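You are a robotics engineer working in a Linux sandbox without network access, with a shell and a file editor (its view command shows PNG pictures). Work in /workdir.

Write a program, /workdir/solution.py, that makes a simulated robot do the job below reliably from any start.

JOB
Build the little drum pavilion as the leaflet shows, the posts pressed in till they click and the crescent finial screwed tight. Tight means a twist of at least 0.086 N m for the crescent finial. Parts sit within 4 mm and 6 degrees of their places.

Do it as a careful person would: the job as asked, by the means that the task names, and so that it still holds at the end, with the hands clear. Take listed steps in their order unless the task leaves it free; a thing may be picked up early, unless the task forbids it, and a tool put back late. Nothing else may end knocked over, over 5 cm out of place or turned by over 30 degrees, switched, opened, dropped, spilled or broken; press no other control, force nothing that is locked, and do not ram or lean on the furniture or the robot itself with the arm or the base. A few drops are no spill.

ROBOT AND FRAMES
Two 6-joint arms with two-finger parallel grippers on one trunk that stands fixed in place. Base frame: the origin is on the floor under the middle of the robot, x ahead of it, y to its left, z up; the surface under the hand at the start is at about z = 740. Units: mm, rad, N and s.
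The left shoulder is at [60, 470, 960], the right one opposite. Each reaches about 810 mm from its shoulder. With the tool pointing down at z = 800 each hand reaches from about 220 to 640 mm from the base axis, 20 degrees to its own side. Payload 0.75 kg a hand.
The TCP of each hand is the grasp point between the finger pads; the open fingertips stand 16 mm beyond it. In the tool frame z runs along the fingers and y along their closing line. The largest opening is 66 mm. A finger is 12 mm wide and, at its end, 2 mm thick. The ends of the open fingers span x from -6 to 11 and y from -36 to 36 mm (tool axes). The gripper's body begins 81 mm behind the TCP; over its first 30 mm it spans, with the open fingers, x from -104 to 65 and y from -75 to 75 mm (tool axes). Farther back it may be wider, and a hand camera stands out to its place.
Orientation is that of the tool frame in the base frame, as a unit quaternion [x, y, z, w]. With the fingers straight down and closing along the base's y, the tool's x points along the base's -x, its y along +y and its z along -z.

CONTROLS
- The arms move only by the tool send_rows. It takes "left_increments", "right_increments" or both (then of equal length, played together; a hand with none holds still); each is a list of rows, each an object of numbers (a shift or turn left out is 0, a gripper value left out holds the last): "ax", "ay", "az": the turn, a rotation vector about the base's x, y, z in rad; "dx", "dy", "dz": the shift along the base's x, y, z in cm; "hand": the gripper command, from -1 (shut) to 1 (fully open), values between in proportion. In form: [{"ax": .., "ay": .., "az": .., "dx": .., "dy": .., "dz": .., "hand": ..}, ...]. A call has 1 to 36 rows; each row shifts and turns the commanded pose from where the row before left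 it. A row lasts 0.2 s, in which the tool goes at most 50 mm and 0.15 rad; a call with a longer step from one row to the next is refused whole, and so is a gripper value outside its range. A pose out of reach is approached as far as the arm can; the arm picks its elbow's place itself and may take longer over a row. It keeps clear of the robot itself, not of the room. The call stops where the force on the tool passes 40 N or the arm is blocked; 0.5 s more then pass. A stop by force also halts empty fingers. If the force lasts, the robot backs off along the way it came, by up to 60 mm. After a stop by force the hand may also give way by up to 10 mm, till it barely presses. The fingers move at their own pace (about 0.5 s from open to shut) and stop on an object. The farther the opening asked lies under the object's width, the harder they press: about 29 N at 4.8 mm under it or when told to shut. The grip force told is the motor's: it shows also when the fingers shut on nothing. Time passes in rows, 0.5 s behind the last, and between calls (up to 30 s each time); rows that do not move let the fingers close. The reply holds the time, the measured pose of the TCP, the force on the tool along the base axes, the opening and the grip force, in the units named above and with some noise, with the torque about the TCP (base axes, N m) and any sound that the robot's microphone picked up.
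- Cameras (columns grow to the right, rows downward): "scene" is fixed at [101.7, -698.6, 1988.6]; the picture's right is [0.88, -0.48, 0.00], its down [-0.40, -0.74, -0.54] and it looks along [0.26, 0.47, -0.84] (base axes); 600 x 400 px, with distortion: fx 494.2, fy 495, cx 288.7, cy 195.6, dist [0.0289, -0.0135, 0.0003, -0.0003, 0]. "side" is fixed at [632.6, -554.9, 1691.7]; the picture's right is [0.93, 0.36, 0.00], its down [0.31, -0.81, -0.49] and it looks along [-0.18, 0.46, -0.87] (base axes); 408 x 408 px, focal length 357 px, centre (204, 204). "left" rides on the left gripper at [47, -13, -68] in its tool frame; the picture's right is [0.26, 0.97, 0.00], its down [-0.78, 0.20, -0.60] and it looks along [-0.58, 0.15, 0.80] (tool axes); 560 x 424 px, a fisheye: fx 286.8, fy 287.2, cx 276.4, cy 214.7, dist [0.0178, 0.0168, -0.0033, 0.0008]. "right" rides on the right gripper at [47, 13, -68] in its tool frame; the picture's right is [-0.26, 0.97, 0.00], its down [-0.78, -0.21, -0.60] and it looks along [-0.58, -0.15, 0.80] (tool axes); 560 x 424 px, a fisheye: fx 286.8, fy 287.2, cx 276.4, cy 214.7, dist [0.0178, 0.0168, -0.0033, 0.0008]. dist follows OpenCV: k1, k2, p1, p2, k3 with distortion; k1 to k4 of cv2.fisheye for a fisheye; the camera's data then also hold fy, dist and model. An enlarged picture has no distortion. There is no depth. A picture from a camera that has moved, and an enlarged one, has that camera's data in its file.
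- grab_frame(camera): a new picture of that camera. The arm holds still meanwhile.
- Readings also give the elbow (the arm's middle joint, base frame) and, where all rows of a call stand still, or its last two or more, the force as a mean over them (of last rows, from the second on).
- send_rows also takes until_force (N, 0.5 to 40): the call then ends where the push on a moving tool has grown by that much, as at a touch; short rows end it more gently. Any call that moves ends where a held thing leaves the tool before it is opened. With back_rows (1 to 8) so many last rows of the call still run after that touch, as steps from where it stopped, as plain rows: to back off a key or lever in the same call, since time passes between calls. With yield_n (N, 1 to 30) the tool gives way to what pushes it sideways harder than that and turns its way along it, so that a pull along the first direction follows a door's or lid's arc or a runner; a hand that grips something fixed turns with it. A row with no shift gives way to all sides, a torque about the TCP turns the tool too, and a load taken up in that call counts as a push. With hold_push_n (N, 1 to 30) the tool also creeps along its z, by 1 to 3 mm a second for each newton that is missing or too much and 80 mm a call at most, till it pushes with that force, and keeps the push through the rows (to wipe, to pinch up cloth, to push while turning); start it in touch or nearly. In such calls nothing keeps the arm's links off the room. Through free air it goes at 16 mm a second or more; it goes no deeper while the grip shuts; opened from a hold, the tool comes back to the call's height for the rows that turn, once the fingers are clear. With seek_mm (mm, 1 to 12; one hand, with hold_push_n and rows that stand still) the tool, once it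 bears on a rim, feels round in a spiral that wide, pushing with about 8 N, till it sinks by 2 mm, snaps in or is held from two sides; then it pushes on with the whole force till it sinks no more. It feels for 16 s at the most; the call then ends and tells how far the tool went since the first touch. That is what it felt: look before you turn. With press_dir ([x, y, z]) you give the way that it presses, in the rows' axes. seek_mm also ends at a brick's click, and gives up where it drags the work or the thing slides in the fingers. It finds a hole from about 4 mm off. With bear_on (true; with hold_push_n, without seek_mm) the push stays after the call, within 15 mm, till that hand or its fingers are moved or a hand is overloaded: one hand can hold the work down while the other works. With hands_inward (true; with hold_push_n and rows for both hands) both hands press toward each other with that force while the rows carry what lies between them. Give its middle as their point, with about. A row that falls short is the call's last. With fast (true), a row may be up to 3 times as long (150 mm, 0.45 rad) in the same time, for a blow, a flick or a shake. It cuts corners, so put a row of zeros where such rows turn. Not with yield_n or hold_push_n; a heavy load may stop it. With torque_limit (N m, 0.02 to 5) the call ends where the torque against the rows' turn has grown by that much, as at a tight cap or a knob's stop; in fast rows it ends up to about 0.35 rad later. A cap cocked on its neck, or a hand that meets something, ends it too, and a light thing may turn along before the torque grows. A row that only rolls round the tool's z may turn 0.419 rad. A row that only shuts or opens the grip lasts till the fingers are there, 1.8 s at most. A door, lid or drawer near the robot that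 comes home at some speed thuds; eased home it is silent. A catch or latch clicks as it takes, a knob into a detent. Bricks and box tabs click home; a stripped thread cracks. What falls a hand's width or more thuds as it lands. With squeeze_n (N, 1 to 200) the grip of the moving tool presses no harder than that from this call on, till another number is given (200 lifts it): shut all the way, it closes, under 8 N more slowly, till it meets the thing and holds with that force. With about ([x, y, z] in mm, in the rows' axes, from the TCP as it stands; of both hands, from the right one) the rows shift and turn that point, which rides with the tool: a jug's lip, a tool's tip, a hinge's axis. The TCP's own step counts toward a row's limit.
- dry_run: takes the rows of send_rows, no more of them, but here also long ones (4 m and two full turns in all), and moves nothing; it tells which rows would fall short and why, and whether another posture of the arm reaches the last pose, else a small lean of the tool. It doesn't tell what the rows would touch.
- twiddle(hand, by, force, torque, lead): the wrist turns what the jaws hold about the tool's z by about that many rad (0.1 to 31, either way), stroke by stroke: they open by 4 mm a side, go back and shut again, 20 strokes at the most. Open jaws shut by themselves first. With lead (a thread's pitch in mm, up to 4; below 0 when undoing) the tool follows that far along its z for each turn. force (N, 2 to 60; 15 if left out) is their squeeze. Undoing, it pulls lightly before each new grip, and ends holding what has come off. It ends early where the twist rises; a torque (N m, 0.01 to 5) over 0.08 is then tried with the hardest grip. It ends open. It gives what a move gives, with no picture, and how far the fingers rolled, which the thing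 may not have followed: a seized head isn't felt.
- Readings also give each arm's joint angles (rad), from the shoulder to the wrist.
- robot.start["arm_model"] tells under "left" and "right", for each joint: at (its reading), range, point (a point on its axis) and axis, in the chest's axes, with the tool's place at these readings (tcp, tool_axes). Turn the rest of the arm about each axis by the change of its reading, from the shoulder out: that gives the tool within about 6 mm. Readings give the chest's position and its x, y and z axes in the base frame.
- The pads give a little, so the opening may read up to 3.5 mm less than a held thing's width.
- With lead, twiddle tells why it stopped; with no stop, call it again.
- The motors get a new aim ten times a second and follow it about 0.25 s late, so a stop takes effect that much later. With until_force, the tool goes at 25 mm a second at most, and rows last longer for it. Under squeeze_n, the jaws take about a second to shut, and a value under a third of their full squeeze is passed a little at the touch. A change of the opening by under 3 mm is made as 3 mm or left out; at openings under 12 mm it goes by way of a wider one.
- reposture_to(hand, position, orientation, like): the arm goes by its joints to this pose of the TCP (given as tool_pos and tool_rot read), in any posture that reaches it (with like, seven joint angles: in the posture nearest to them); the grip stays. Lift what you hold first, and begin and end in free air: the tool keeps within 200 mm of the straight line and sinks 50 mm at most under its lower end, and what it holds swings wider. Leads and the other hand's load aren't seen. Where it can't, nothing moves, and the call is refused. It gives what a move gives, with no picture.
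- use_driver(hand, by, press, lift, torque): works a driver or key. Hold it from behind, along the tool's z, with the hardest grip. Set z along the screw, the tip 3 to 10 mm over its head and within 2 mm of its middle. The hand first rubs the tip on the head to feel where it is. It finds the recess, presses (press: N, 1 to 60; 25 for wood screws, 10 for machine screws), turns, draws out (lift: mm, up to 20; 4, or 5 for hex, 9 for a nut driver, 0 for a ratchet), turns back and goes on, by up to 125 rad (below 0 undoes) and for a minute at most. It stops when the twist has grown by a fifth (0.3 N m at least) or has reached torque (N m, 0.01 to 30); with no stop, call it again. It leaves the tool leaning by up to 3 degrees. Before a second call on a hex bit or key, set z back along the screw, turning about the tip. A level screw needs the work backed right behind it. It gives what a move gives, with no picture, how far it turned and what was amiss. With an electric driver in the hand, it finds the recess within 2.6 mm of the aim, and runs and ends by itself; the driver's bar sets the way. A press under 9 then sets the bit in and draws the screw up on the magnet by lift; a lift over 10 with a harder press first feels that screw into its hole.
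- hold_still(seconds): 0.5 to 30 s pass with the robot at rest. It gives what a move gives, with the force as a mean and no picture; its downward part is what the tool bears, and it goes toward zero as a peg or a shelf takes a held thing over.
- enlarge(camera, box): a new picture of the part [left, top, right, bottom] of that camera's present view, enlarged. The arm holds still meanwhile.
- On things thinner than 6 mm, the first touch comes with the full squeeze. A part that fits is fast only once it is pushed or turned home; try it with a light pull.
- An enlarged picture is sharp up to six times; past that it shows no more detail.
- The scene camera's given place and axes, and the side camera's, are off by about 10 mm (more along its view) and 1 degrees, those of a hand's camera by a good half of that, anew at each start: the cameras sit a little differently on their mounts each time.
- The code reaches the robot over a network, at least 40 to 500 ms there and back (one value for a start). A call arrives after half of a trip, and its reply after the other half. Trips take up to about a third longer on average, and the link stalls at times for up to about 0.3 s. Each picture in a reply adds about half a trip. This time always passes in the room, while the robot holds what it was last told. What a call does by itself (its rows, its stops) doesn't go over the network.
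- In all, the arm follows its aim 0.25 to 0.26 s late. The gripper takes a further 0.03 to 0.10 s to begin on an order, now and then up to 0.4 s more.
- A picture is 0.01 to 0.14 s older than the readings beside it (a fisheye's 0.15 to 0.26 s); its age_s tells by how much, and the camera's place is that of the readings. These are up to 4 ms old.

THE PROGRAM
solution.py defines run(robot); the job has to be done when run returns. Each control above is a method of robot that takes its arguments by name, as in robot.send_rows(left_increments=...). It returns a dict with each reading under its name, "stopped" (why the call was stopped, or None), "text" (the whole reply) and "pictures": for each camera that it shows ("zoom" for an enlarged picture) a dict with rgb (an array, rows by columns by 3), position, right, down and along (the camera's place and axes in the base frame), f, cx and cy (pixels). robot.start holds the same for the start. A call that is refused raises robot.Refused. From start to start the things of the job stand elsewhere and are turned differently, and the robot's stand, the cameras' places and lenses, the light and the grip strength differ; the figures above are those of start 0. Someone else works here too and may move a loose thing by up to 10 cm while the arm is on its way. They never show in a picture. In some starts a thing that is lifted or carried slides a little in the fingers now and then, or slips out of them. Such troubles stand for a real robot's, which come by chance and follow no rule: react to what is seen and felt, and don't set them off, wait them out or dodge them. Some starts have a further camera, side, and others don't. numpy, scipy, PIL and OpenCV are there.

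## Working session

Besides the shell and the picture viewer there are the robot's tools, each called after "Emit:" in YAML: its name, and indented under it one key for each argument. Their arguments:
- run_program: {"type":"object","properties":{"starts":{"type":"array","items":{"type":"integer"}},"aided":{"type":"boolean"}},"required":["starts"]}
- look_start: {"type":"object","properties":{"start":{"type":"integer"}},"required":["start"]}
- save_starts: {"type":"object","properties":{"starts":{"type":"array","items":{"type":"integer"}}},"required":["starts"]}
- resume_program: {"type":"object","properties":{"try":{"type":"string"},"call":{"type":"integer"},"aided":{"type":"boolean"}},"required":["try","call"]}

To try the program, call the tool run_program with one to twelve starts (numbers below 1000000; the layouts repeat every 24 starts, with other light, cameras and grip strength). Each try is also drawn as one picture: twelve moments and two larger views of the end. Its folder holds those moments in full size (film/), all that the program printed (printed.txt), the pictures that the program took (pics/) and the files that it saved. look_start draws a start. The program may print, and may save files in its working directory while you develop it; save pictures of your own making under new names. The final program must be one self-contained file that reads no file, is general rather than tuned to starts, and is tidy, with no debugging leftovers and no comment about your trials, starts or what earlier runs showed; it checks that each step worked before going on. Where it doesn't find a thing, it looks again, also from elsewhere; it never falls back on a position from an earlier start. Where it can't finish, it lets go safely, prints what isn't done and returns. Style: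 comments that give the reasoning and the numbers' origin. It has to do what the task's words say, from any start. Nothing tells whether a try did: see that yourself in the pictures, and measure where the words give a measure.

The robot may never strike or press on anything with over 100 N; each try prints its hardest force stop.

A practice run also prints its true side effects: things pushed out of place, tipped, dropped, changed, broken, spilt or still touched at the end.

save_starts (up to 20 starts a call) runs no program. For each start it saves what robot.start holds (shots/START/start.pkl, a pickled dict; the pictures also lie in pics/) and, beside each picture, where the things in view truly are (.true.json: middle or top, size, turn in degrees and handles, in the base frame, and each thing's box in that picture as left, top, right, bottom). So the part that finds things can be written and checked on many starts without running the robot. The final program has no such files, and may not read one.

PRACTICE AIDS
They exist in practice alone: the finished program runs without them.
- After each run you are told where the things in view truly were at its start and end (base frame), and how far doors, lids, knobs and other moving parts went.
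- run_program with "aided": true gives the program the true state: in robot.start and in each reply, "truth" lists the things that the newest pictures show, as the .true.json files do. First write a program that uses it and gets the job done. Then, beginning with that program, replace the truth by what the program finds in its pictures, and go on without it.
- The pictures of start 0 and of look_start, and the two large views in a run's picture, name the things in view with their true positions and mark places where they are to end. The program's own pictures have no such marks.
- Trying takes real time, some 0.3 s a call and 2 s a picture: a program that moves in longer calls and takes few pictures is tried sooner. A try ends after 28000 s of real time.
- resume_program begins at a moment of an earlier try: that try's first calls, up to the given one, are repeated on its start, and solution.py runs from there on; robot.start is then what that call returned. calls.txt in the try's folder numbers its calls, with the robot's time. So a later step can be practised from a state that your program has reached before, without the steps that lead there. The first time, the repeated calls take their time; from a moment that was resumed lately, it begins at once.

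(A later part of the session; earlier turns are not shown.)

View /workdir/tmp/end39a.png

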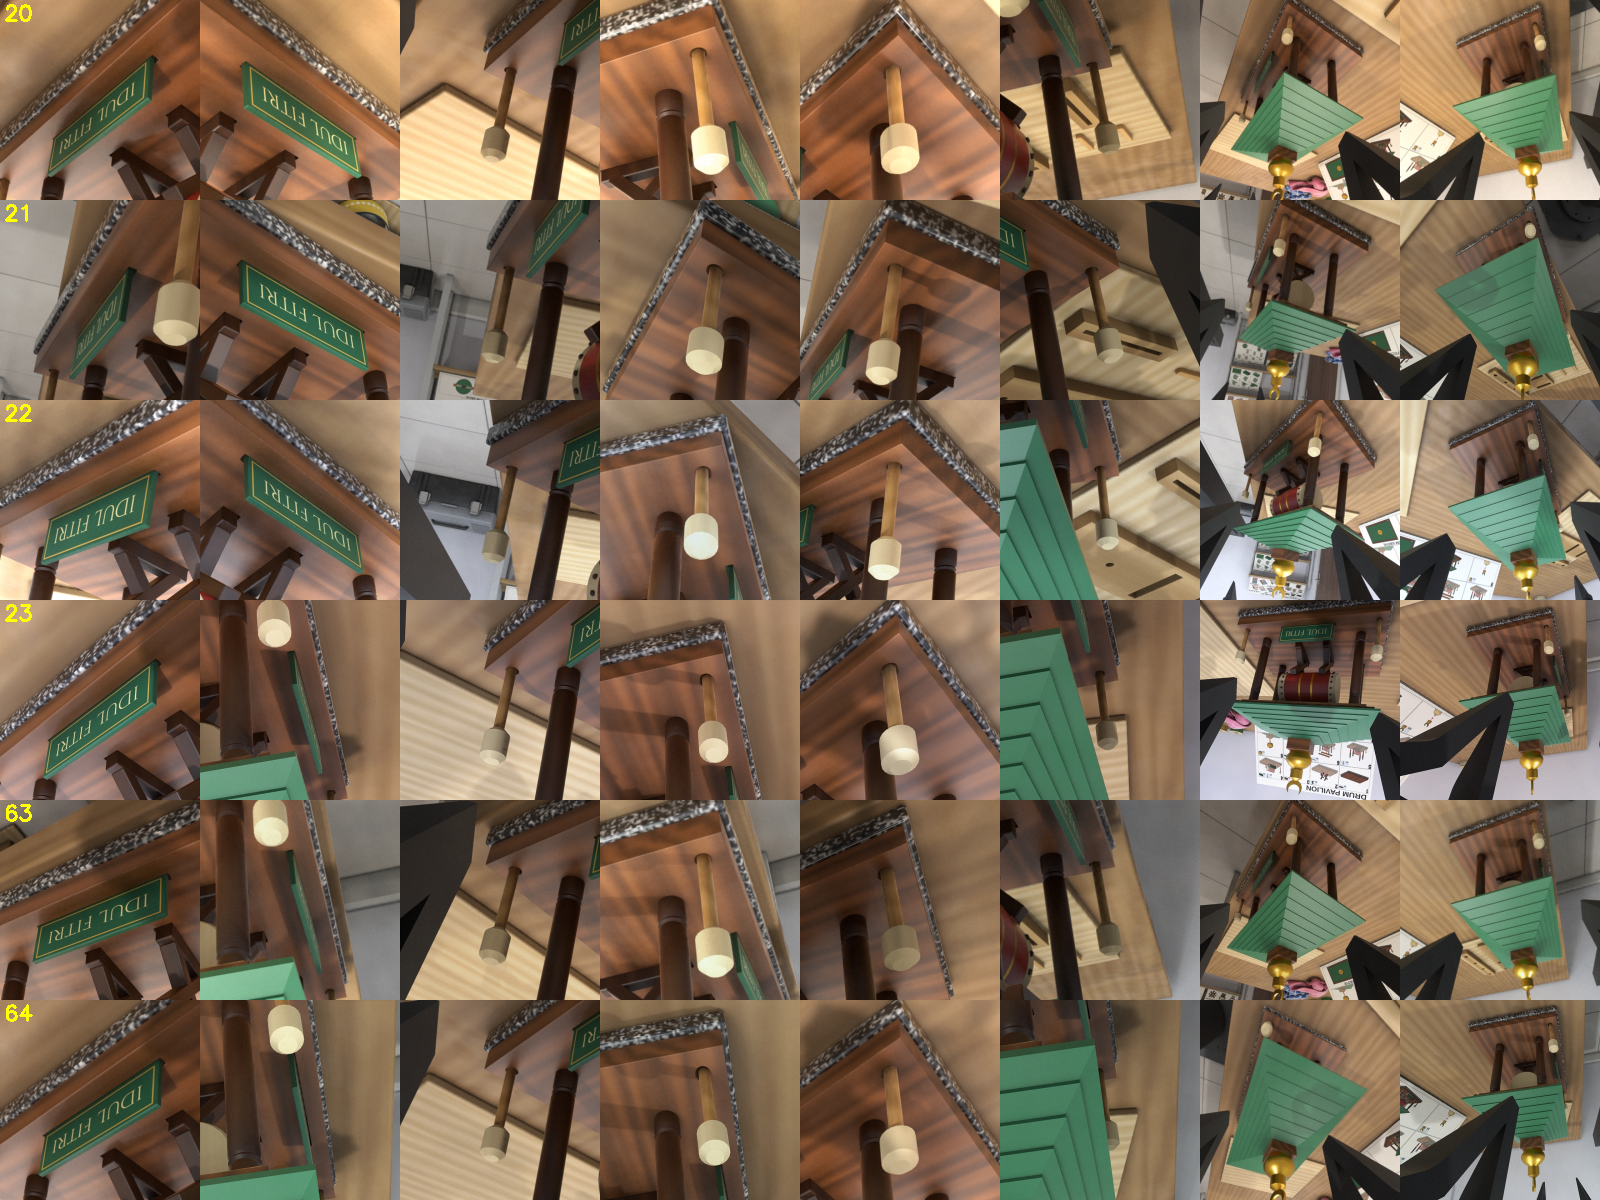

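View /workdir/tmp/end39b.png

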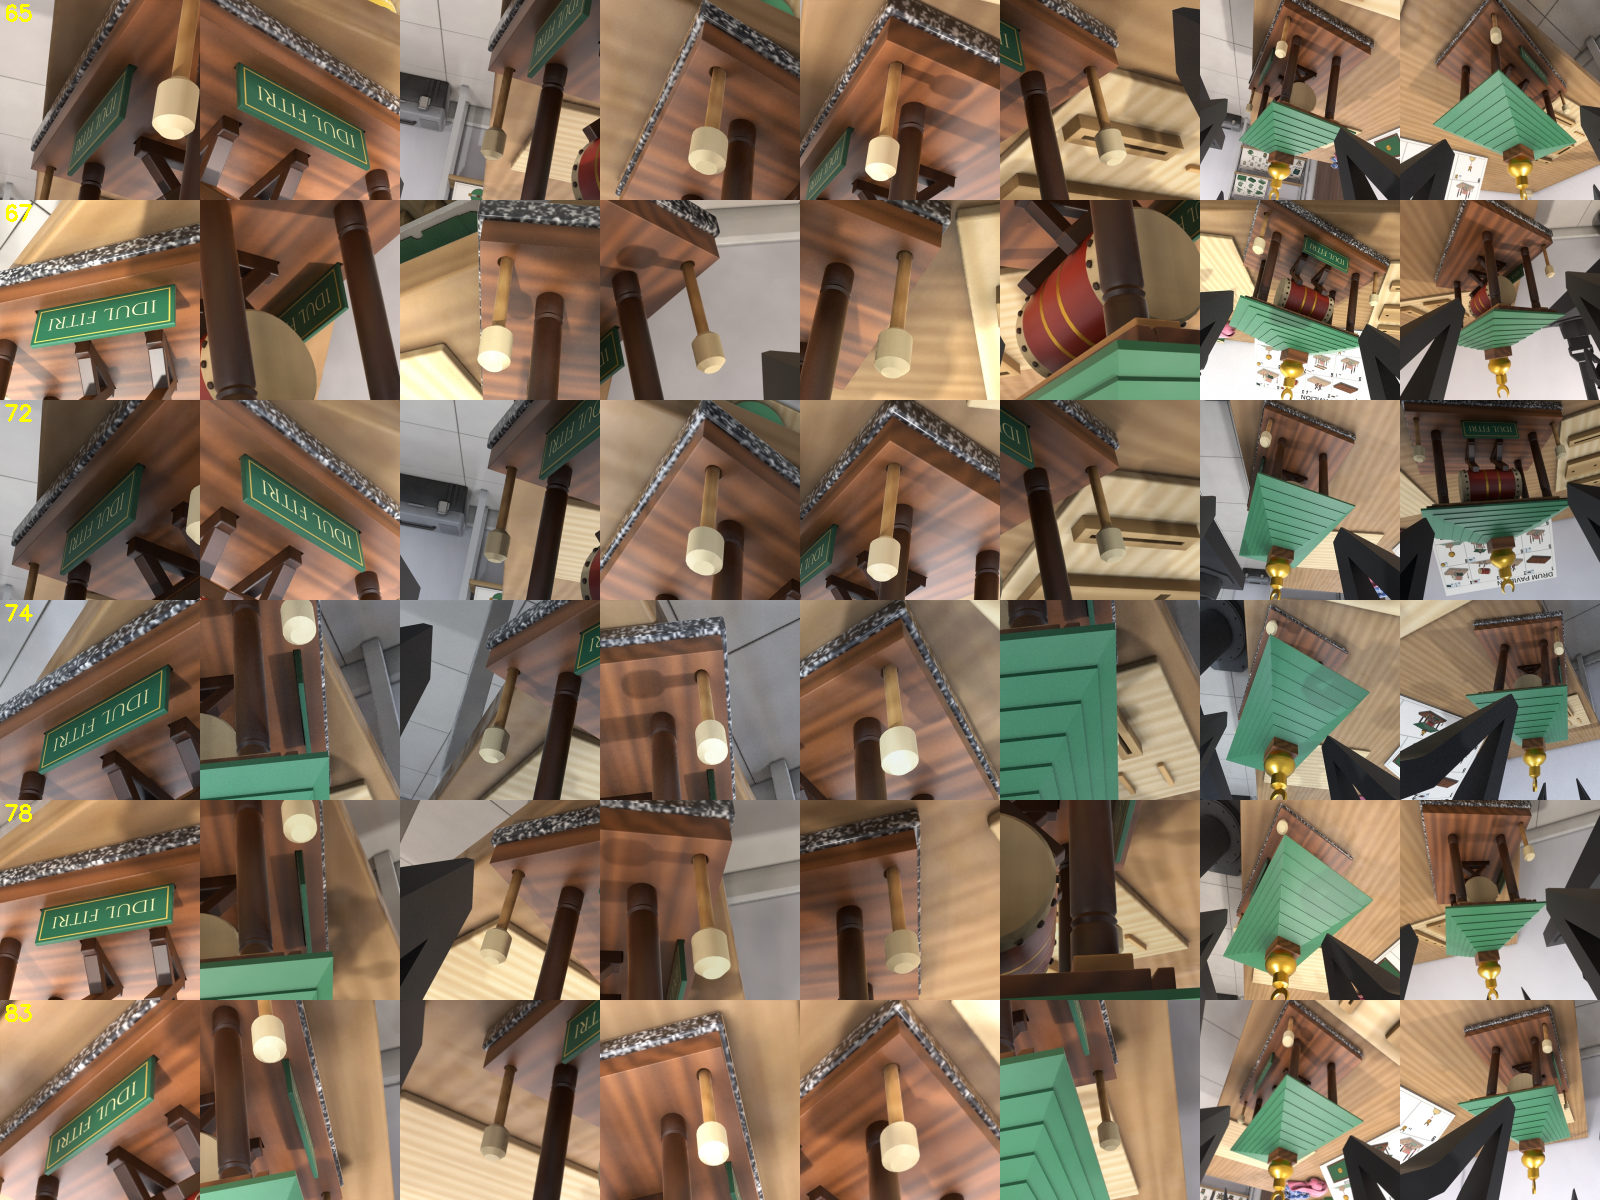

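```bash
cd /workdir && for s in 22 63; do echo == $s; sed -n 28,66p runs/039_start$s/calls.txt | tr '\n' ';'; echo; ls runs/039_start$s/pics | grep png | sed -n 18,50p | tr '\n' ' '; echo; done
```

```text
== 22
28 55.1 s enlarge;29 58.1 s enlarge;30 61.5 s reposture_to;31 65.4 s send_rows;32 65.7 s enlarge;33 67.9 s send_rows;34 68.2 s enlarge;35 70.1 s send_rows;36 70.4 s enlarge;37 72.5 s send_rows;38 72.8 s enlarge;39 74.5 s send_rows;40 74.8 s enlarge;41 76.9 s send_rows;42 79.3 s send_rows;43 80.3 s reposture_to;44 83.1 s send_rows;45 87.0 s send_rows;46 89.7 s send_rows;47 92.7 s send_rows;48 93.0 s enlarge;49 95.1 s enlarge;50 98.6 s reposture_to;51 102.1 s send_rows;52 102.3 s enlarge;53 104.7 s send_rows;54 105.0 s enlarge;55 106.9 s send_rows;56 107.2 s enlarge;57 109.3 s send_rows;58 109.6 s enlarge;59 111.8 s send_rows;60 114.2 s send_rows;61 118.8 s send_rows;62 119.1 s grab_frame;63 121.8 s send_rows;64 124.6 s send_rows;65 126.7 s send_rows;66 129.3 s send_rows;
032_zoom.png 033_zoom.png 034_zoom.png 036_zoom.png 037_zoom.png 042_zoom.png 044_zoom.png 046_zoom.png 049_zoom.png 051_zoom.png 062_zoom.png 063_zoom.png 067_zoom.png 070_zoom.png 072_zoom.png 074_zoom.png 080_left.png 089_right.png 091_right.png 094_right.png 099_right.png 101_right.png 103_right.png 108_right.png 111_zoom.png 113_zoom.png 116_zoom.png 118_zoom.png 120_zoom.png 127_zoom.png 128_zoom.png 130_zoom.png 131_zoom.png 
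== 63
28 46.6 s enlarge;29 49.4 s enlarge;30 52.4 s reposture_to;31 55.9 s send_rows;32 56.0 s enlarge;33 57.8 s send_rows;34 57.9 s enlarge;35 59.6 s send_rows;36 59.7 s enlarge;37 61.5 s send_rows;38 61.6 s enlarge;39 63.0 s send_rows;40 63.1 s enlarge;41 64.5 s send_rows;42 66.0 s send_rows;43 68.2 s send_rows;44 70.7 s send_rows;45 71.5 s reposture_to;46 72.5 s send_rows;47 76.0 s send_rows;48 78.5 s send_rows;49 80.9 s send_rows;50 81.0 s enlarge;51 83.2 s enlarge;52 94.8 s send_rows;53 99.5 s send_rows;54 99.6 s grab_frame;55 101.5 s send_rows;56 101.5 s grab_frame;57 102.7 s send_rows;58 102.8 s grab_frame;59 104.4 s send_rows;60 105.5 s send_rows;61 107.8 s send_rows;62 107.9 s grab_frame;63 109.8 s send_rows;64 109.8 s grab_frame;65 111.2 s send_rows;66 111.3 s grab_frame;
031_zoom.png 032_zoom.png 033_zoom.png 034_zoom.png 036_zoom.png 040_zoom.png 043_zoom.png 045_zoom.png 047_zoom.png 050_zoom.png 062_zoom.png 064_zoom.png 068_left.png 071_left.png 073_left.png 078_left.png 080_left.png 082_left.png 087_left.png 090_zoom.png 093_zoom.png 095_zoom.png 097_zoom.png 099_zoom.png 107_zoom.png 108_zoom.png 111_zoom.png 112_zoom.png 114_zoom.png 115_zoom.png 117_zoom.png 118_zoom.png 120_zoom.png 
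```

```bash
cd /workdir && python3 - <<'E'
import cv2,numpy as np
rows=[]
for s,ns in ((22,(42,46,51,62,63)),(63,(40,45,50,62,64))):
    ims=[]
    for n in ns:
        im=cv2.resize(cv2.imread(f'runs/039_start{s}/pics/{n:03d}_zoom.png'),(280,280),interpolation=cv2.INTER_AREA);cv2.putText(im,f'{s}:{n}',(4,20),0,.6,(0,255,255),2);ims.append(im)
    rows.append(np.hstack(ims))
cv2.imwrite('tmp/a.png',np.vstack(rows))
E
cmp solution.py runs/039_start22/solution.py && echo same; cat runs/039_start*/printed.txt | sort | uniq -c
```

```text
same
      1 keep the drum from rolling: the left arm was stopped: stopped in row 7 (left hand): the held thing left the tool; the commanded pose is now the measured one
      1 keep the drum from rolling: the left arm was stopped: stopped in row 8 (left hand): the held thing left the tool; the commanded pose is now the measured one
      1 put in a post: the post can't be lined up
      1 set the base in reach: the base isn't where it was
      8 the finial is tight: 0.17 N m
      2 the finial is tight: 0.18 N m
      1 the finial is tight: 0.19 N m
      1 the finial is tight: 0.20 N m
```

View /workdir/tmp/a.png

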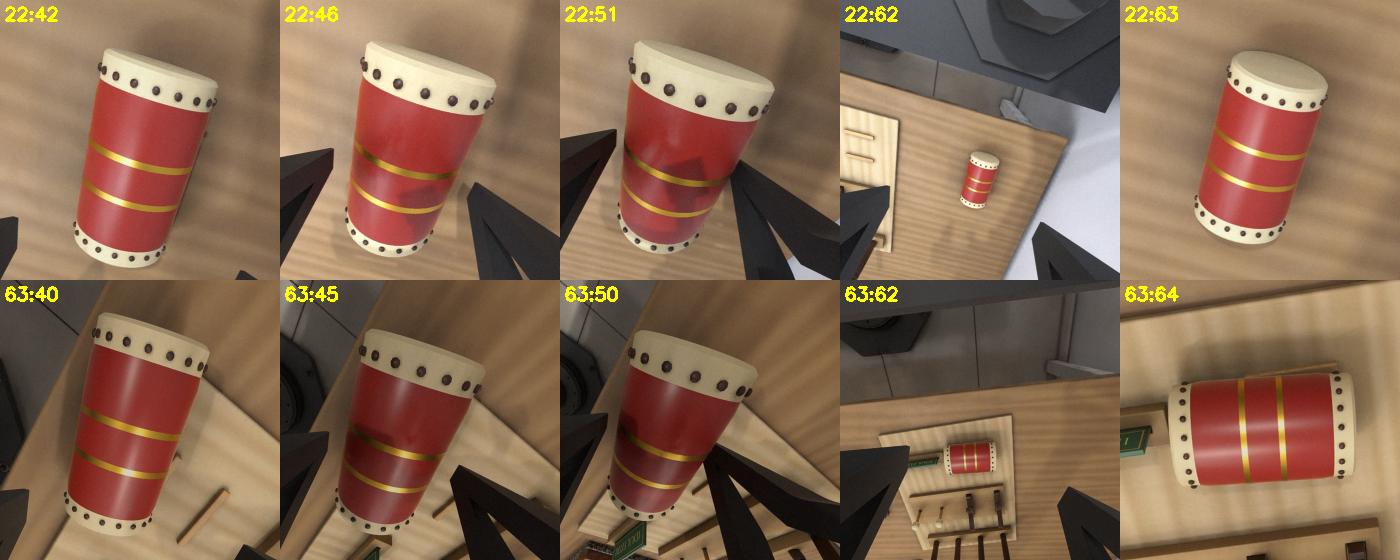

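Emit:
run_program:
  starts: [66,73,75,76,77,79,80,81,82,84,85,86]
  aided: false

```text
start 66: the program ran to its end; ended at 1272 s after 923 calls; force stops 0; side effects: none; picture: runs/040_start66/film.png
truly, at the start (base frame, mm): drum stand base middle [491.0, 0.0, 753.0], turned -103.0 degrees; drum cradle middle [568.0, 375.0, 783.0], turned -88.0 degrees; drum cradle middle [570.0, 315.0, 783.0], turned -88.0 degrees; little drum middle [457.0, 346.0, 774.0], turned -88.0 degrees; front plaque middle [455.0, 226.0, 768.0], turned -88.0 degrees; drum beater middle [572.0, 250.0, 785.0], turned -88.0 degrees; drum beater middle [574.0, 200.0, 785.0], turned -88.0 degrees; roof beam middle [390.0, -287.0, 754.0], turned -92.0 degrees; roof beam middle [442.0, -290.0, 754.0], turned -92.0 degrees; little roof middle [632.0, -292.0, 794.0], turned 78.0 degrees; little dome middle [497.0, -202.0, 761.0], turned -22.0 degrees; dark post middle [666.0, 383.0, 819.0], turned -88.0 degrees; dark post middle [667.0, 328.0, 819.0], turned -88.0 degrees; dark post middle [669.0, 273.0, 819.0], turned -88.0 degrees; dark post middle [671.0, 218.0, 819.0], turned -88.0 degrees; crescent finial middle [501.0, -292.0, 765.0], turned -90.0 degrees
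truly, at the end (base frame, mm): drum stand base middle [420.0, 10.0, 753.0], turned -99.0 degrees; drum cradle middle [425.0, 33.0, 787.0], turned -99.0 degrees; drum cradle middle [417.0, -13.0, 787.0], turned -99.0 degrees; little drum middle [421.0, 11.0, 835.0], turned -99.0 degrees; front plaque middle [362.0, 20.0, 772.0], turned -99.0 degrees; drum beater middle [376.0, 117.0, 789.0], turned -114.0 degrees; drum beater middle [345.0, -77.0, 789.0], turned -142.0 degrees; roof beam middle [385.0, 17.0, 885.0], turned -100.0 degrees; roof beam middle [456.0, 5.0, 885.0], turned -100.0 degrees; little roof middle [419.0, 13.0, 930.0], turned 80.0 degrees; little dome middle [419.0, 13.0, 954.0], turned -16.0 degrees; dark post middle [397.0, 90.0, 821.0], turned -129.0 degrees; dark post middle [468.0, 79.0, 821.0], turned 156.0 degrees; dark post middle [373.0, -58.0, 821.0], turned -114.0 degrees; dark post middle [444.0, -69.0, 821.0], turned -128.0 degrees; crescent finial middle [419.0, 13.0, 984.0], turned -122.0 degrees
the finial is tight: 0.17 N m

start 73: the program ran to its end; ended at 1509 s after 928 calls; force stops 0; side effects: none; picture: runs/040_start73/film.png
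truly, at the start (base frame, mm): drum stand base middle [527.0, 85.0, 753.0], turned 8.0 degrees; drum cradle middle [587.0, 484.0, 783.0], turned -90.0 degrees; drum cradle middle [587.0, 424.0, 783.0], turned -90.0 degrees; little drum middle [428.0, 467.0, 774.0], turned -106.0 degrees; front plaque middle [469.0, 339.0, 768.0], turned -90.0 degrees; drum beater middle [587.0, 359.0, 785.0], turned -90.0 degrees; drum beater middle [586.0, 309.0, 785.0], turned -90.0 degrees; roof beam middle [427.0, -195.0, 754.0], turned -91.0 degrees; roof beam middle [479.0, -197.0, 754.0], turned -91.0 degrees; little roof middle [619.0, -303.0, 794.0], turned -89.0 degrees; little dome middle [554.0, -81.0, 761.0], turned -95.0 degrees; dark post middle [685.0, 488.0, 819.0], turned -90.0 degrees; dark post middle [685.0, 433.0, 819.0], turned -90.0 degrees; dark post middle [684.0, 378.0, 819.0], turned -90.0 degrees; dark post middle [684.0, 323.0, 819.0], turned -90.0 degrees; crescent finial middle [528.0, -201.0, 765.0], turned 166.0 degrees
truly, at the end (base frame, mm): drum stand base middle [446.0, 85.0, 753.0], turned -109.0 degrees; drum cradle middle [454.0, 107.0, 787.0], turned -109.0 degrees; drum cradle middle [438.0, 63.0, 787.0], turned -109.0 degrees; little drum middle [446.0, 85.0, 835.0], turned -109.0 degrees; front plaque middle [390.0, 104.0, 772.0], turned -109.0 degrees; drum beater middle [422.0, 197.0, 789.0], turned -124.0 degrees; drum beater middle [356.0, 13.0, 789.0], turned -125.0 degrees; roof beam middle [412.0, 97.0, 885.0], turned -110.0 degrees; roof beam middle [479.0, 73.0, 885.0], turned -110.0 degrees; little roof middle [446.0, 85.0, 930.0], turned -111.0 degrees; little dome middle [446.0, 85.0, 954.0], turned -105.0 degrees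; dark post middle [437.0, 168.0, 821.0], turned -142.0 degrees; dark post middle [504.0, 144.0, 821.0], turned 132.0 degrees; dark post middle [387.0, 26.0, 821.0], turned -98.0 degrees; dark post middle [455.0, 2.0, 821.0], turned -144.0 degrees; crescent finial middle [446.0, 85.0, 984.0], turned -133.0 degrees
set the base in reach: the base didn't follow
put in a drum: the left arm was stopped: stopped in row 13 (left hand): the held thing left the tool; the commanded pose is now the measured one
the finial is tight: 0.19 N m

start 75: the program ran to its end; ended at 1516 s after 869 calls; force stops 0; side effects: none; picture: runs/040_start75/film.png
truly, at the start (base frame, mm): drum stand base middle [409.0, 27.0, 753.0], turned 94.0 degrees; drum cradle middle [517.0, 385.0, 783.0], turned -87.0 degrees; drum cradle middle [520.0, 325.0, 783.0], turned -87.0 degrees; little drum middle [373.0, 405.0, 774.0], turned 148.0 degrees; front plaque middle [407.0, 234.0, 768.0], turned -87.0 degrees; drum beater middle [524.0, 260.0, 785.0], turned -87.0 degrees; drum beater middle [526.0, 210.0, 785.0], turned -87.0 degrees; roof beam middle [337.0, -199.0, 754.0], turned -110.0 degrees; roof beam middle [402.0, -276.0, 754.0], turned -90.0 degrees; little roof middle [565.0, -276.0, 794.0], turned -90.0 degrees; little dome middle [455.0, -226.0, 761.0], turned -90.0 degrees; dark post middle [614.0, 396.0, 819.0], turned -87.0 degrees; dark post middle [617.0, 341.0, 819.0], turned -87.0 degrees; dark post middle [620.0, 286.0, 819.0], turned -87.0 degrees; dark post middle [623.0, 231.0, 819.0], turned -87.0 degrees; crescent finial middle [452.0, -313.0, 765.0], turned -142.0 degrees
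truly, at the end (base frame, mm): drum stand base middle [372.0, 27.0, 753.0], turned -110.0 degrees; drum cradle middle [380.0, 48.0, 787.0], turned -110.0 degrees; drum cradle middle [364.0, 5.0, 787.0], turned -110.0 degrees; little drum middle [372.0, 26.0, 835.0], turned 70.0 degrees; front plaque middle [316.0, 46.0, 772.0], turned -110.0 degrees; drum beater middle [349.0, 139.0, 789.0], turned -108.0 degrees; drum beater middle [282.0, -44.0, 789.0], turned -111.0 degrees; roof beam middle [405.0, 14.0, 885.0], turned -111.0 degrees; roof beam middle [338.0, 39.0, 885.0], turned -111.0 degrees; little roof middle [372.0, 27.0, 930.0], turned -112.0 degrees; little dome middle [372.0, 27.0, 954.0], turned -1.0 degrees; dark post middle [364.0, 109.0, 821.0], turned -125.0 degrees; dark post middle [431.0, 85.0, 821.0], turned 115.0 degrees; dark post middle [312.0, -32.0, 821.0], turned -124.0 degrees; dark post middle [380.0, -56.0, 821.0], turned -153.0 degrees; crescent finial middle [372.0, 27.0, 984.0], turned -136.0 degrees
the finial is tight: 0.17 N m

start 76: the program ran to its end; ended at 416 s after 228 calls; force stops 0; side effects: none; picture: runs/040_start76/film.png
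truly, at the start (base frame, mm): drum stand base middle [444.0, 25.0, 753.0], turned 24.0 degrees; drum cradle middle [467.0, 382.0, 783.0], turned -87.0 degrees; drum cradle middle [470.0, 322.0, 783.0], turned -87.0 degrees; little drum middle [401.0, 391.0, 775.0], turned 96.0 degrees; front plaque middle [357.0, 231.0, 768.0], turned -87.0 degrees; drum beater middle [474.0, 257.0, 785.0], turned -87.0 degrees; drum beater middle [476.0, 207.0, 785.0], turned -87.0 degrees; roof beam middle [297.0, -328.0, 754.0], turned -94.0 degrees; roof beam middle [352.0, -277.0, 754.0], turned -93.0 degrees; little roof middle [509.0, -360.0, 794.0], turned 86.0 degrees; little dome middle [410.0, -185.0, 761.0], turned -129.0 degrees; dark post middle [564.0, 392.0, 819.0], turned -87.0 degrees; dark post middle [567.0, 337.0, 819.0], turned -87.0 degrees; dark post middle [570.0, 282.0, 819.0], turned -87.0 degrees; dark post middle [573.0, 227.0, 819.0], turned -87.0 degrees; crescent finial middle [411.0, -344.0, 765.0], turned -140.0 degrees
truly, at the end (base frame, mm): drum stand base middle [366.0, 11.0, 753.0], turned -90.0 degrees; drum cradle middle [366.0, 33.0, 787.0], turned -90.0 degrees; drum cradle middle [366.0, -12.0, 787.0], turned -90.0 degrees; little drum middle [366.0, 10.0, 835.0], turned 90.0 degrees; front plaque middle [250.0, 10.0, 741.0], turned -84.0 degrees; drum beater middle [474.0, 257.0, 785.0], turned -87.0 degrees; drum beater middle [476.0, 207.0, 785.0], turned -87.0 degrees; roof beam middle [297.0, -328.0, 754.0], turned -94.0 degrees; roof beam middle [352.0, -277.0, 754.0], turned -93.0 degrees; little roof middle [509.0, -360.0, 794.0], turned 86.0 degrees; little dome middle [410.0, -185.0, 761.0], turned -129.0 degrees;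 dark post middle [564.0, 392.0, 819.0], turned -87.0 degrees; dark post middle [567.0, 337.0, 819.0], turned -87.0 degrees; dark post middle [570.0, 282.0, 819.0], turned -87.0 degrees; dark post middle [573.0, 227.0, 819.0], turned -87.0 degrees; crescent finial middle [411.0, -344.0, 765.0], turned -140.0 degrees
put in a plaque: the left arm was stopped: stopped in row 18 (left hand): the held thing left the tool; the commanded pose is now the measured one
put in a plaque: no grip for the plaque
put in a plaque: no grip for the plaque
put in a plaque: no grip for the plaque
put in a plaque: no grip for the plaque
Giving up: no success in 5 tries. Not done: put in a plaque; put in a beater; put in a beater; put in a post; put in a post; put in a post; put in a post; check the parts on the base; put in a beam; put in a beam; put in a roof; put in a dome; put in a finial; screw the finial tight; check the pavilion

start 77: the program ran to its end; ended at 1267 s after 820 calls; force stops 0; side effects: none; picture: runs/040_start77/film.png
truly, at the start (base frame, mm): drum stand base middle [392.0, -109.0, 753.0], turned 71.0 degrees; drum cradle middle [487.0, 293.0, 783.0], turned -88.0 degrees; drum cradle middle [490.0, 233.0, 783.0], turned -88.0 degrees; little drum middle [376.0, 264.0, 774.0], turned -88.0 degrees; front plaque middle [376.0, 144.0, 768.0], turned -88.0 degrees; drum beater middle [492.0, 169.0, 785.0], turned -88.0 degrees; drum beater middle [494.0, 119.0, 785.0], turned -88.0 degrees; roof beam middle [331.0, -393.0, 754.0], turned -64.0 degrees; roof beam middle [404.0, -380.0, 754.0], turned -90.0 degrees; little roof middle [567.0, -380.0, 794.0], turned -90.0 degrees; little dome middle [457.0, -330.0, 761.0], turned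 -90.0 degrees; dark post middle [585.0, 302.0, 819.0], turned -88.0 degrees; dark post middle [587.0, 247.0, 819.0], turned -88.0 degrees; dark post middle [589.0, 192.0, 819.0], turned -88.0 degrees; dark post middle [591.0, 137.0, 819.0], turned -88.0 degrees; crescent finial middle [445.0, -412.0, 765.0], turned -89.0 degrees
truly, at the end (base frame, mm): drum stand base middle [359.0, -81.0, 753.0], turned -121.0 degrees; drum cradle middle [371.0, -62.0, 787.0], turned -121.0 degrees; drum cradle middle [348.0, -101.0, 787.0], turned -121.0 degrees; little drum middle [359.0, -83.0, 835.0], turned -121.0 degrees; front plaque middle [308.0, -50.0, 772.0], turned -121.0 degrees; drum beater middle [359.0, 33.0, 789.0], turned -107.0 degrees; drum beater middle [257.0, -133.0, 789.0], turned -120.0 degrees; roof beam middle [389.0, -101.0, 885.0], turned 58.0 degrees; roof beam middle [328.0, -63.0, 885.0], turned -122.0 degrees; little roof middle [358.0, -82.0, 930.0], turned -123.0 degrees; little dome middle [359.0, -82.0, 954.0], turned -50.0 degrees; dark post middle [367.0, 2.0, 821.0], turned -136.0 degrees; dark post middle [429.0, -36.0, 821.0], turned -151.0 degrees; dark post middle [289.0, -127.0, 821.0], turned -151.0 degrees; dark post middle [351.0, -164.0, 821.0], turned -127.0 degrees; crescent finial middle [358.0, -82.0, 984.0], turned -142.0 degrees
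the finial is tight: 0.18 N m

start 79: the program ran to its end; ended at 1386 s after 980 calls; force stops 0; side effects: none; picture: runs/040_start79/film.png
truly, at the start (base frame, mm): drum stand base middle [540.0, -30.0, 753.0], turned 19.0 degrees; drum cradle middle [551.0, 335.0, 783.0], turned -90.0 degrees; drum cradle middle [550.0, 275.0, 783.0], turned -90.0 degrees; little drum middle [453.0, 368.0, 775.0], turned -155.0 degrees; front plaque middle [432.0, 191.0, 768.0], turned -90.0 degrees; drum beater middle [550.0, 210.0, 785.0], turned -90.0 degrees; drum beater middle [549.0, 160.0, 785.0], turned -90.0 degrees; roof beam middle [402.0, -330.0, 754.0], turned -90.0 degrees; roof beam middle [454.0, -330.0, 754.0], turned -90.0 degrees; little roof middle [617.0, -330.0, 794.0], turned -90.0 degrees; little dome middle [430.0, -196.0, 759.0], turned 110.0 degrees; dark post middle [648.0, 340.0, 819.0], turned -90.0 degrees; dark post middle [648.0, 285.0, 819.0], turned -90.0 degrees; dark post middle [647.0, 230.0, 819.0], turned -90.0 degrees; dark post middle [647.0, 175.0, 819.0], turned -90.0 degrees; crescent finial middle [508.0, -316.0, 765.0], turned -173.0 degrees
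truly, at the end (base frame, mm): drum stand base middle [414.0, -29.0, 753.0], turned -118.0 degrees; drum cradle middle [425.0, -8.0, 787.0], turned -118.0 degrees; drum cradle middle [403.0, -48.0, 787.0], turned -118.0 degrees; little drum middle [414.0, -28.0, 835.0], turned 62.0 degrees; front plaque middle [362.0, -1.0, 772.0], turned -118.0 degrees; drum beater middle [408.0, 87.0, 789.0], turned -102.0 degrees; drum beater middle [314.0, -86.0, 789.0], turned -132.0 degrees; roof beam middle [445.0, -46.0, 885.0], turned -119.0 degrees; roof beam middle [382.0, -11.0, 885.0], turned -119.0 degrees; little roof middle [414.0, -28.0, 930.0], turned -120.0 degrees; little dome middle [414.0, -28.0, 954.0], turned 7.0 degrees; dark post middle [418.0, 54.0, 821.0], turned -133.0 degrees; dark post middle [481.0, 20.0, 821.0], turned -156.0 degrees; dark post middle [347.0, -78.0, 821.0], turned -118.0 degrees; dark post middle [410.0, -112.0, 821.0], turned -133.0 degrees; crescent finial middle [414.0, -28.0, 984.0], turned -138.0 degrees
put in a drum: the drum sits askew
the finial is tight: 0.17 N m

start 80: the program ran to its end; ended at 1484 s after 817 calls; force stops 0; side effects: none; picture: runs/040_start80/film.png
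truly, at the start (base frame, mm): drum stand base middle [390.0, -5.0, 753.0], turned -18.0 degrees; drum cradle middle [465.0, 387.0, 783.0], turned -89.0 degrees; drum cradle middle [466.0, 327.0, 783.0], turned -89.0 degrees; little drum middle [316.0, 403.0, 774.0], turned 23.0 degrees; front plaque middle [351.0, 239.0, 768.0], turned -89.0 degrees; drum beater middle [468.0, 262.0, 785.0], turned -89.0 degrees; drum beater middle [469.0, 212.0, 785.0], turned -89.0 degrees; roof beam middle [303.0, -277.0, 754.0], turned -89.0 degrees; roof beam middle [355.0, -276.0, 754.0], turned -89.0 degrees; little roof middle [518.0, -273.0, 794.0], turned -89.0 degrees; little dome middle [418.0, -236.0, 761.0], turned 6.0 degrees; dark post middle [562.0, 394.0, 819.0], turned -89.0 degrees; dark post middle [564.0, 339.0, 819.0], turned -89.0 degrees; dark post middle [565.0, 284.0, 819.0], turned -89.0 degrees; dark post middle [566.0, 229.0, 819.0], turned -89.0 degrees; crescent finial middle [404.0, -297.0, 765.0], turned 45.0 degrees
truly, at the end (base frame, mm): drum stand base middle [352.0, 9.0, 753.0], turned -89.0 degrees; drum cradle middle [353.0, 31.0, 787.0], turned -89.0 degrees; drum cradle middle [353.0, -15.0, 787.0], turned -89.0 degrees; little drum middle [353.0, 9.0, 835.0], turned -89.0 degrees; front plaque middle [293.0, 7.0, 772.0], turned -89.0 degrees; drum beater middle [290.0, 106.0, 789.0], turned -125.0 degrees; drum beater middle [294.0, -91.0, 789.0], turned -134.0 degrees; roof beam middle [388.0, 9.0, 885.0], turned 90.0 degrees; roof beam middle [316.0, 8.0, 885.0], turned -90.0 degrees; little roof middle [352.0, 9.0, 930.0], turned -91.0 degrees; little dome middle [352.0, 10.0, 954.0], turned 0.0 degrees; dark post middle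 [315.0, 83.0, 821.0], turned -149.0 degrees; dark post middle [387.0, 84.0, 821.0], turned -134.0 degrees; dark post middle [317.0, -67.0, 821.0], turned 151.0 degrees; dark post middle [389.0, -66.0, 821.0], turned -133.0 degrees; crescent finial middle [352.0, 9.0, 984.0], turned 69.0 degrees
put in a dome: the dome isn't where it was
the finial is tight: 0.16 N m

start 81: the program ran to its end; ended at 1191 s after 758 calls; force stops 0; side effects: none; picture: runs/040_start81/film.png
truly, at the start (base frame, mm): drum stand base middle [488.0, -42.0, 753.0], turned -91.0 degrees; drum cradle middle [530.0, 340.0, 783.0], turned -87.0 degrees; drum cradle middle [533.0, 280.0, 783.0], turned -87.0 degrees; little drum middle [419.0, 309.0, 774.0], turned -87.0 degrees; front plaque middle [420.0, 189.0, 768.0], turned -87.0 degrees; drum beater middle [536.0, 215.0, 785.0], turned -87.0 degrees; drum beater middle [539.0, 165.0, 785.0], turned -87.0 degrees; roof beam middle [355.0, -251.0, 754.0], turned 94.0 degrees; roof beam middle [404.0, -335.0, 754.0], turned -89.0 degrees; little roof middle [567.0, -331.0, 794.0], turned -89.0 degrees; little dome middle [449.0, -220.0, 761.0], turned -47.0 degrees; dark post middle [627.0, 350.0, 819.0], turned -87.0 degrees; dark post middle [630.0, 295.0, 819.0], turned -87.0 degrees; dark post middle [633.0, 240.0, 819.0], turned -87.0 degrees; dark post middle [635.0, 185.0, 819.0], turned -87.0 degrees; crescent finial middle [458.0, -349.0, 765.0], turned -13.0 degrees
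truly, at the end (base frame, mm): drum stand base middle [381.0, -30.0, 753.0], turned -118.0 degrees; drum cradle middle [393.0, -10.0, 787.0], turned -118.0 degrees; drum cradle middle [371.0, -50.0, 787.0], turned -118.0 degrees; little drum middle [381.0, -30.0, 835.0], turned -118.0 degrees; front plaque middle [329.0, -1.0, 772.0], turned -118.0 degrees; drum beater middle [376.0, 85.0, 789.0], turned -118.0 degrees; drum beater middle [281.0, -86.0, 789.0], turned -118.0 degrees; roof beam middle [349.0, -13.0, 885.0], turned 61.0 degrees; roof beam middle [412.0, -47.0, 885.0], turned -119.0 degrees; little roof middle [380.0, -30.0, 930.0], turned -120.0 degrees; little dome middle [381.0, -30.0, 954.0], turned -30.0 degrees; dark post middle [385.0, 54.0, 821.0], turned -133.0 degrees; dark post middle [448.0, 19.0, 821.0], turned 136.0 degrees; dark post middle [314.0, -78.0, 821.0], turned -133.0 degrees; dark post middle [377.0, -113.0, 821.0], turned -135.0 degrees; crescent finial middle [380.0, -30.0, 984.0], turned 30.0 degrees
set the base in reach: the base isn't where it was
the finial is tight: 0.21 N m

start 82: the program ran to its end; ended at 1266 s after 777 calls; force stops 0; side effects: none; picture: runs/040_start82/film.png
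truly, at the start (base frame, mm): drum stand base middle [471.0, -38.0, 753.0], turned 155.0 degrees; drum cradle middle [496.0, 331.0, 783.0], turned -94.0 degrees; drum cradle middle [492.0, 271.0, 783.0], turned -94.0 degrees; little drum middle [367.0, 369.0, 774.0], turned 12.0 degrees; front plaque middle [369.0, 195.0, 768.0], turned -94.0 degrees; drum beater middle [487.0, 206.0, 785.0], turned -94.0 degrees; drum beater middle [484.0, 157.0, 785.0], turned -94.0 degrees; roof beam middle [340.0, -325.0, 754.0], turned -93.0 degrees; roof beam middle [392.0, -327.0, 754.0], turned -93.0 degrees; little roof middle [555.0, -335.0, 794.0], turned -93.0 degrees; little dome middle [367.0, -192.0, 759.0], turned 11.0 degrees; dark post middle [594.0, 329.0, 819.0], turned -94.0 degrees; dark post middle [590.0, 274.0, 819.0], turned -94.0 degrees; dark post middle [586.0, 219.0, 819.0], turned -94.0 degrees; dark post middle [582.0, 164.0, 819.0], turned -94.0 degrees; crescent finial middle [436.0, -307.0, 765.0], turned -164.0 degrees
truly, at the end (base frame, mm): drum stand base middle [355.0, -5.0, 753.0], turned -90.0 degrees; drum cradle middle [355.0, 18.0, 787.0], turned -90.0 degrees; drum cradle middle [355.0, -28.0, 787.0], turned -90.0 degrees; little drum middle [355.0, -6.0, 835.0], turned -90.0 degrees; front plaque middle [295.0, -6.0, 772.0], turned -90.0 degrees; drum beater middle [294.0, 94.0, 789.0], turned -120.0 degrees; drum beater middle [294.0, -103.0, 789.0], turned -136.0 degrees; roof beam middle [390.0, -6.0, 885.0], turned 89.0 degrees; roof beam middle [319.0, -5.0, 885.0], turned -91.0 degrees; little roof middle [355.0, -5.0, 930.0], turned -92.0 degrees; little dome middle [355.0, -5.0, 954.0], turned 9.0 degrees; dark post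 middle [319.0, 70.0, 821.0], turned -136.0 degrees; dark post middle [391.0, 70.0, 821.0], turned 135.0 degrees; dark post middle [318.0, -80.0, 821.0], turned 149.0 degrees; dark post middle [390.0, -80.0, 821.0], turned -135.0 degrees; crescent finial middle [355.0, -5.0, 984.0], turned -116.0 degrees
the finial is tight: 0.17 N m

start 84: the program ran to its end; ended at 1344 s after 787 calls; force stops 0; side effects: none; picture: runs/040_start84/film.png
truly, at the start (base frame, mm): drum stand base middle [495.0, 55.0, 753.0], turned -146.0 degrees; drum cradle middle [472.0, 424.0, 783.0], turned -88.0 degrees; drum cradle middle [474.0, 364.0, 783.0], turned -88.0 degrees; little drum middle [345.0, 440.0, 774.0], turned 19.0 degrees; front plaque middle [360.0, 275.0, 768.0], turned -88.0 degrees; drum beater middle [477.0, 300.0, 785.0], turned -88.0 degrees; drum beater middle [479.0, 250.0, 785.0], turned -88.0 degrees; roof beam middle [339.0, -223.0, 754.0], turned -90.0 degrees; roof beam middle [391.0, -223.0, 754.0], turned -90.0 degrees; little roof middle [554.0, -222.0, 794.0], turned -90.0 degrees; little dome middle [453.0, -182.0, 761.0], turned 17.0 degrees; dark post middle [569.0, 433.0, 819.0], turned -88.0 degrees; dark post middle [571.0, 379.0, 819.0], turned -88.0 degrees; dark post middle [574.0, 324.0, 819.0], turned -88.0 degrees; dark post middle [576.0, 269.0, 819.0], turned -88.0 degrees; crescent finial middle [463.0, -261.0, 765.0], turned 144.0 degrees
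truly, at the end (base frame, mm): drum stand base middle [350.0, 29.0, 753.0], turned -90.0 degrees; drum cradle middle [350.0, 52.0, 787.0], turned -89.0 degrees; drum cradle middle [351.0, 5.0, 787.0], turned -89.0 degrees; little drum middle [350.0, 29.0, 835.0], turned -89.0 degrees; front plaque middle [291.0, 28.0, 772.0], turned -89.0 degrees; drum beater middle [290.0, 126.0, 789.0], turned -135.0 degrees; drum beater middle [291.0, -69.0, 789.0], turned -134.0 degrees; roof beam middle [386.0, 29.0, 885.0], turned -90.0 degrees; roof beam middle [314.0, 29.0, 885.0], turned -90.0 degrees; little roof middle [350.0, 29.0, 930.0], turned -91.0 degrees; little dome middle [350.0, 29.0, 954.0], turned 37.0 degrees; dark post middle [313.0, 103.0, 821.0], turned -137.0 degrees; dark post middle [385.0, 104.0, 821.0], turned 136.0 degrees; dark post middle [314.0, -47.0, 821.0], turned 121.0 degrees; dark post middle [387.0, -46.0, 821.0], turned -164.0 degrees; crescent finial middle [350.0, 29.0, 984.0], turned 67.0 degrees
the finial is tight: 0.17 N m

start 85: the program ran to its end; ended at 1321 s after 825 calls; force stops 0; side effects: none; picture: runs/040_start85/film.png
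truly, at the start (base frame, mm): drum stand base middle [438.0, 12.0, 753.0], turned 142.0 degrees; drum cradle middle [478.0, 380.0, 783.0], turned -87.0 degrees; drum cradle middle [482.0, 320.0, 783.0], turned -87.0 degrees; little drum middle [313.0, 380.0, 774.0], turned 51.0 degrees; front plaque middle [370.0, 228.0, 768.0], turned -87.0 degrees; drum beater middle [486.0, 255.0, 785.0], turned -87.0 degrees; drum beater middle [489.0, 206.0, 785.0], turned -87.0 degrees; roof beam middle [297.0, -268.0, 754.0], turned -91.0 degrees; roof beam middle [349.0, -269.0, 754.0], turned -91.0 degrees; little roof middle [512.0, -271.0, 794.0], turned -91.0 degrees; little dome middle [403.0, -220.0, 761.0], turned -91.0 degrees; dark post middle [575.0, 391.0, 819.0], turned -87.0 degrees; dark post middle [579.0, 336.0, 819.0], turned -87.0 degrees; dark post middle [582.0, 281.0, 819.0], turned -87.0 degrees; dark post middle [585.0, 226.0, 819.0], turned -87.0 degrees; crescent finial middle [396.0, -280.0, 765.0], turned -129.0 degrees
truly, at the end (base frame, mm): drum stand base middle [352.0, 10.0, 753.0], turned -91.0 degrees; drum cradle middle [353.0, 32.0, 787.0], turned -91.0 degrees; drum cradle middle [352.0, -14.0, 787.0], turned -91.0 degrees; little drum middle [353.0, 11.0, 835.0], turned -91.0 degrees; front plaque middle [293.0, 11.0, 772.0], turned -91.0 degrees; drum beater middle [294.0, 109.0, 789.0], turned -87.0 degrees; drum beater middle [290.0, -86.0, 789.0], turned -107.0 degrees; roof beam middle [388.0, 8.0, 885.0], turned 88.0 degrees; roof beam middle [316.0, 11.0, 885.0], turned -92.0 degrees; little roof middle [352.0, 11.0, 930.0], turned -93.0 degrees; little dome middle [353.0, 10.0, 954.0], turned -84.0 degrees; dark post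 middle [318.0, 86.0, 821.0], turned -122.0 degrees; dark post middle [390.0, 84.0, 821.0], turned -137.0 degrees; dark post middle [315.0, -64.0, 821.0], turned 148.0 degrees; dark post middle [387.0, -66.0, 821.0], turned -151.0 degrees; crescent finial middle [352.0, 11.0, 984.0], turned -117.0 degrees
the finial is tight: 0.21 N m

start 86: the program ran to its end; ended at 1236 s after 813 calls; force stops 0; side effects: none; picture: runs/040_start86/film.png
truly, at the start (base frame, mm): drum stand base middle [445.0, -69.0, 753.0], turned -156.0 degrees; drum cradle middle [520.0, 333.0, 783.0], turned -94.0 degrees; drum cradle middle [515.0, 273.0, 783.0], turned -94.0 degrees; little drum middle [340.0, 143.0, 774.0], turned 89.0 degrees; front plaque middle [392.0, 197.0, 768.0], turned -94.0 degrees; drum beater middle [510.0, 208.0, 785.0], turned -94.0 degrees; drum beater middle [507.0, 158.0, 785.0], turned -94.0 degrees; roof beam middle [322.0, -425.0, 754.0], turned -95.0 degrees; roof beam middle [391.0, -328.0, 754.0], turned -90.0 degrees; little roof middle [554.0, -329.0, 794.0], turned -90.0 degrees; little dome middle [444.0, -278.0, 761.0], turned -90.0 degrees; dark post middle [617.0, 331.0, 819.0], turned -94.0 degrees; dark post middle [613.0, 276.0, 819.0], turned -94.0 degrees; dark post middle [609.0, 221.0, 819.0], turned -94.0 degrees; dark post middle [605.0, 166.0, 819.0], turned -94.0 degrees; crescent finial middle [431.0, -362.0, 765.0], turned -56.0 degrees
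truly, at the end (base frame, mm): drum stand base middle [362.0, -17.0, 753.0], turned -117.0 degrees; drum cradle middle [373.0, 3.0, 787.0], turned -117.0 degrees; drum cradle middle [352.0, -37.0, 787.0], turned -117.0 degrees; little drum middle [363.0, -17.0, 835.0], turned 63.0 degrees; front plaque middle [310.0, 10.0, 772.0], turned -117.0 degrees; drum beater middle [353.0, 98.0, 789.0], turned -117.0 degrees; drum beater middle [264.0, -76.0, 789.0], turned -134.0 degrees; roof beam middle [394.0, -33.0, 885.0], turned -118.0 degrees; roof beam middle [331.0, 0.0, 885.0], turned -117.0 degrees; little roof middle [362.0, -16.0, 930.0], turned -119.0 degrees; little dome middle [363.0, -15.0, 954.0], turned -78.0 degrees; dark post middle [364.0, 67.0, 821.0], turned -147.0 degrees; dark post middle [428.0, 34.0, 821.0], turned 123.0 degrees; dark post middle [296.0, -67.0, 821.0], turned -146.0 degrees; dark post middle [360.0, -100.0, 821.0], turned -162.0 degrees; crescent finial middle [362.0, -16.0, 984.0], turned 33.0 degrees
the finial is tight: 0.21 N m
```

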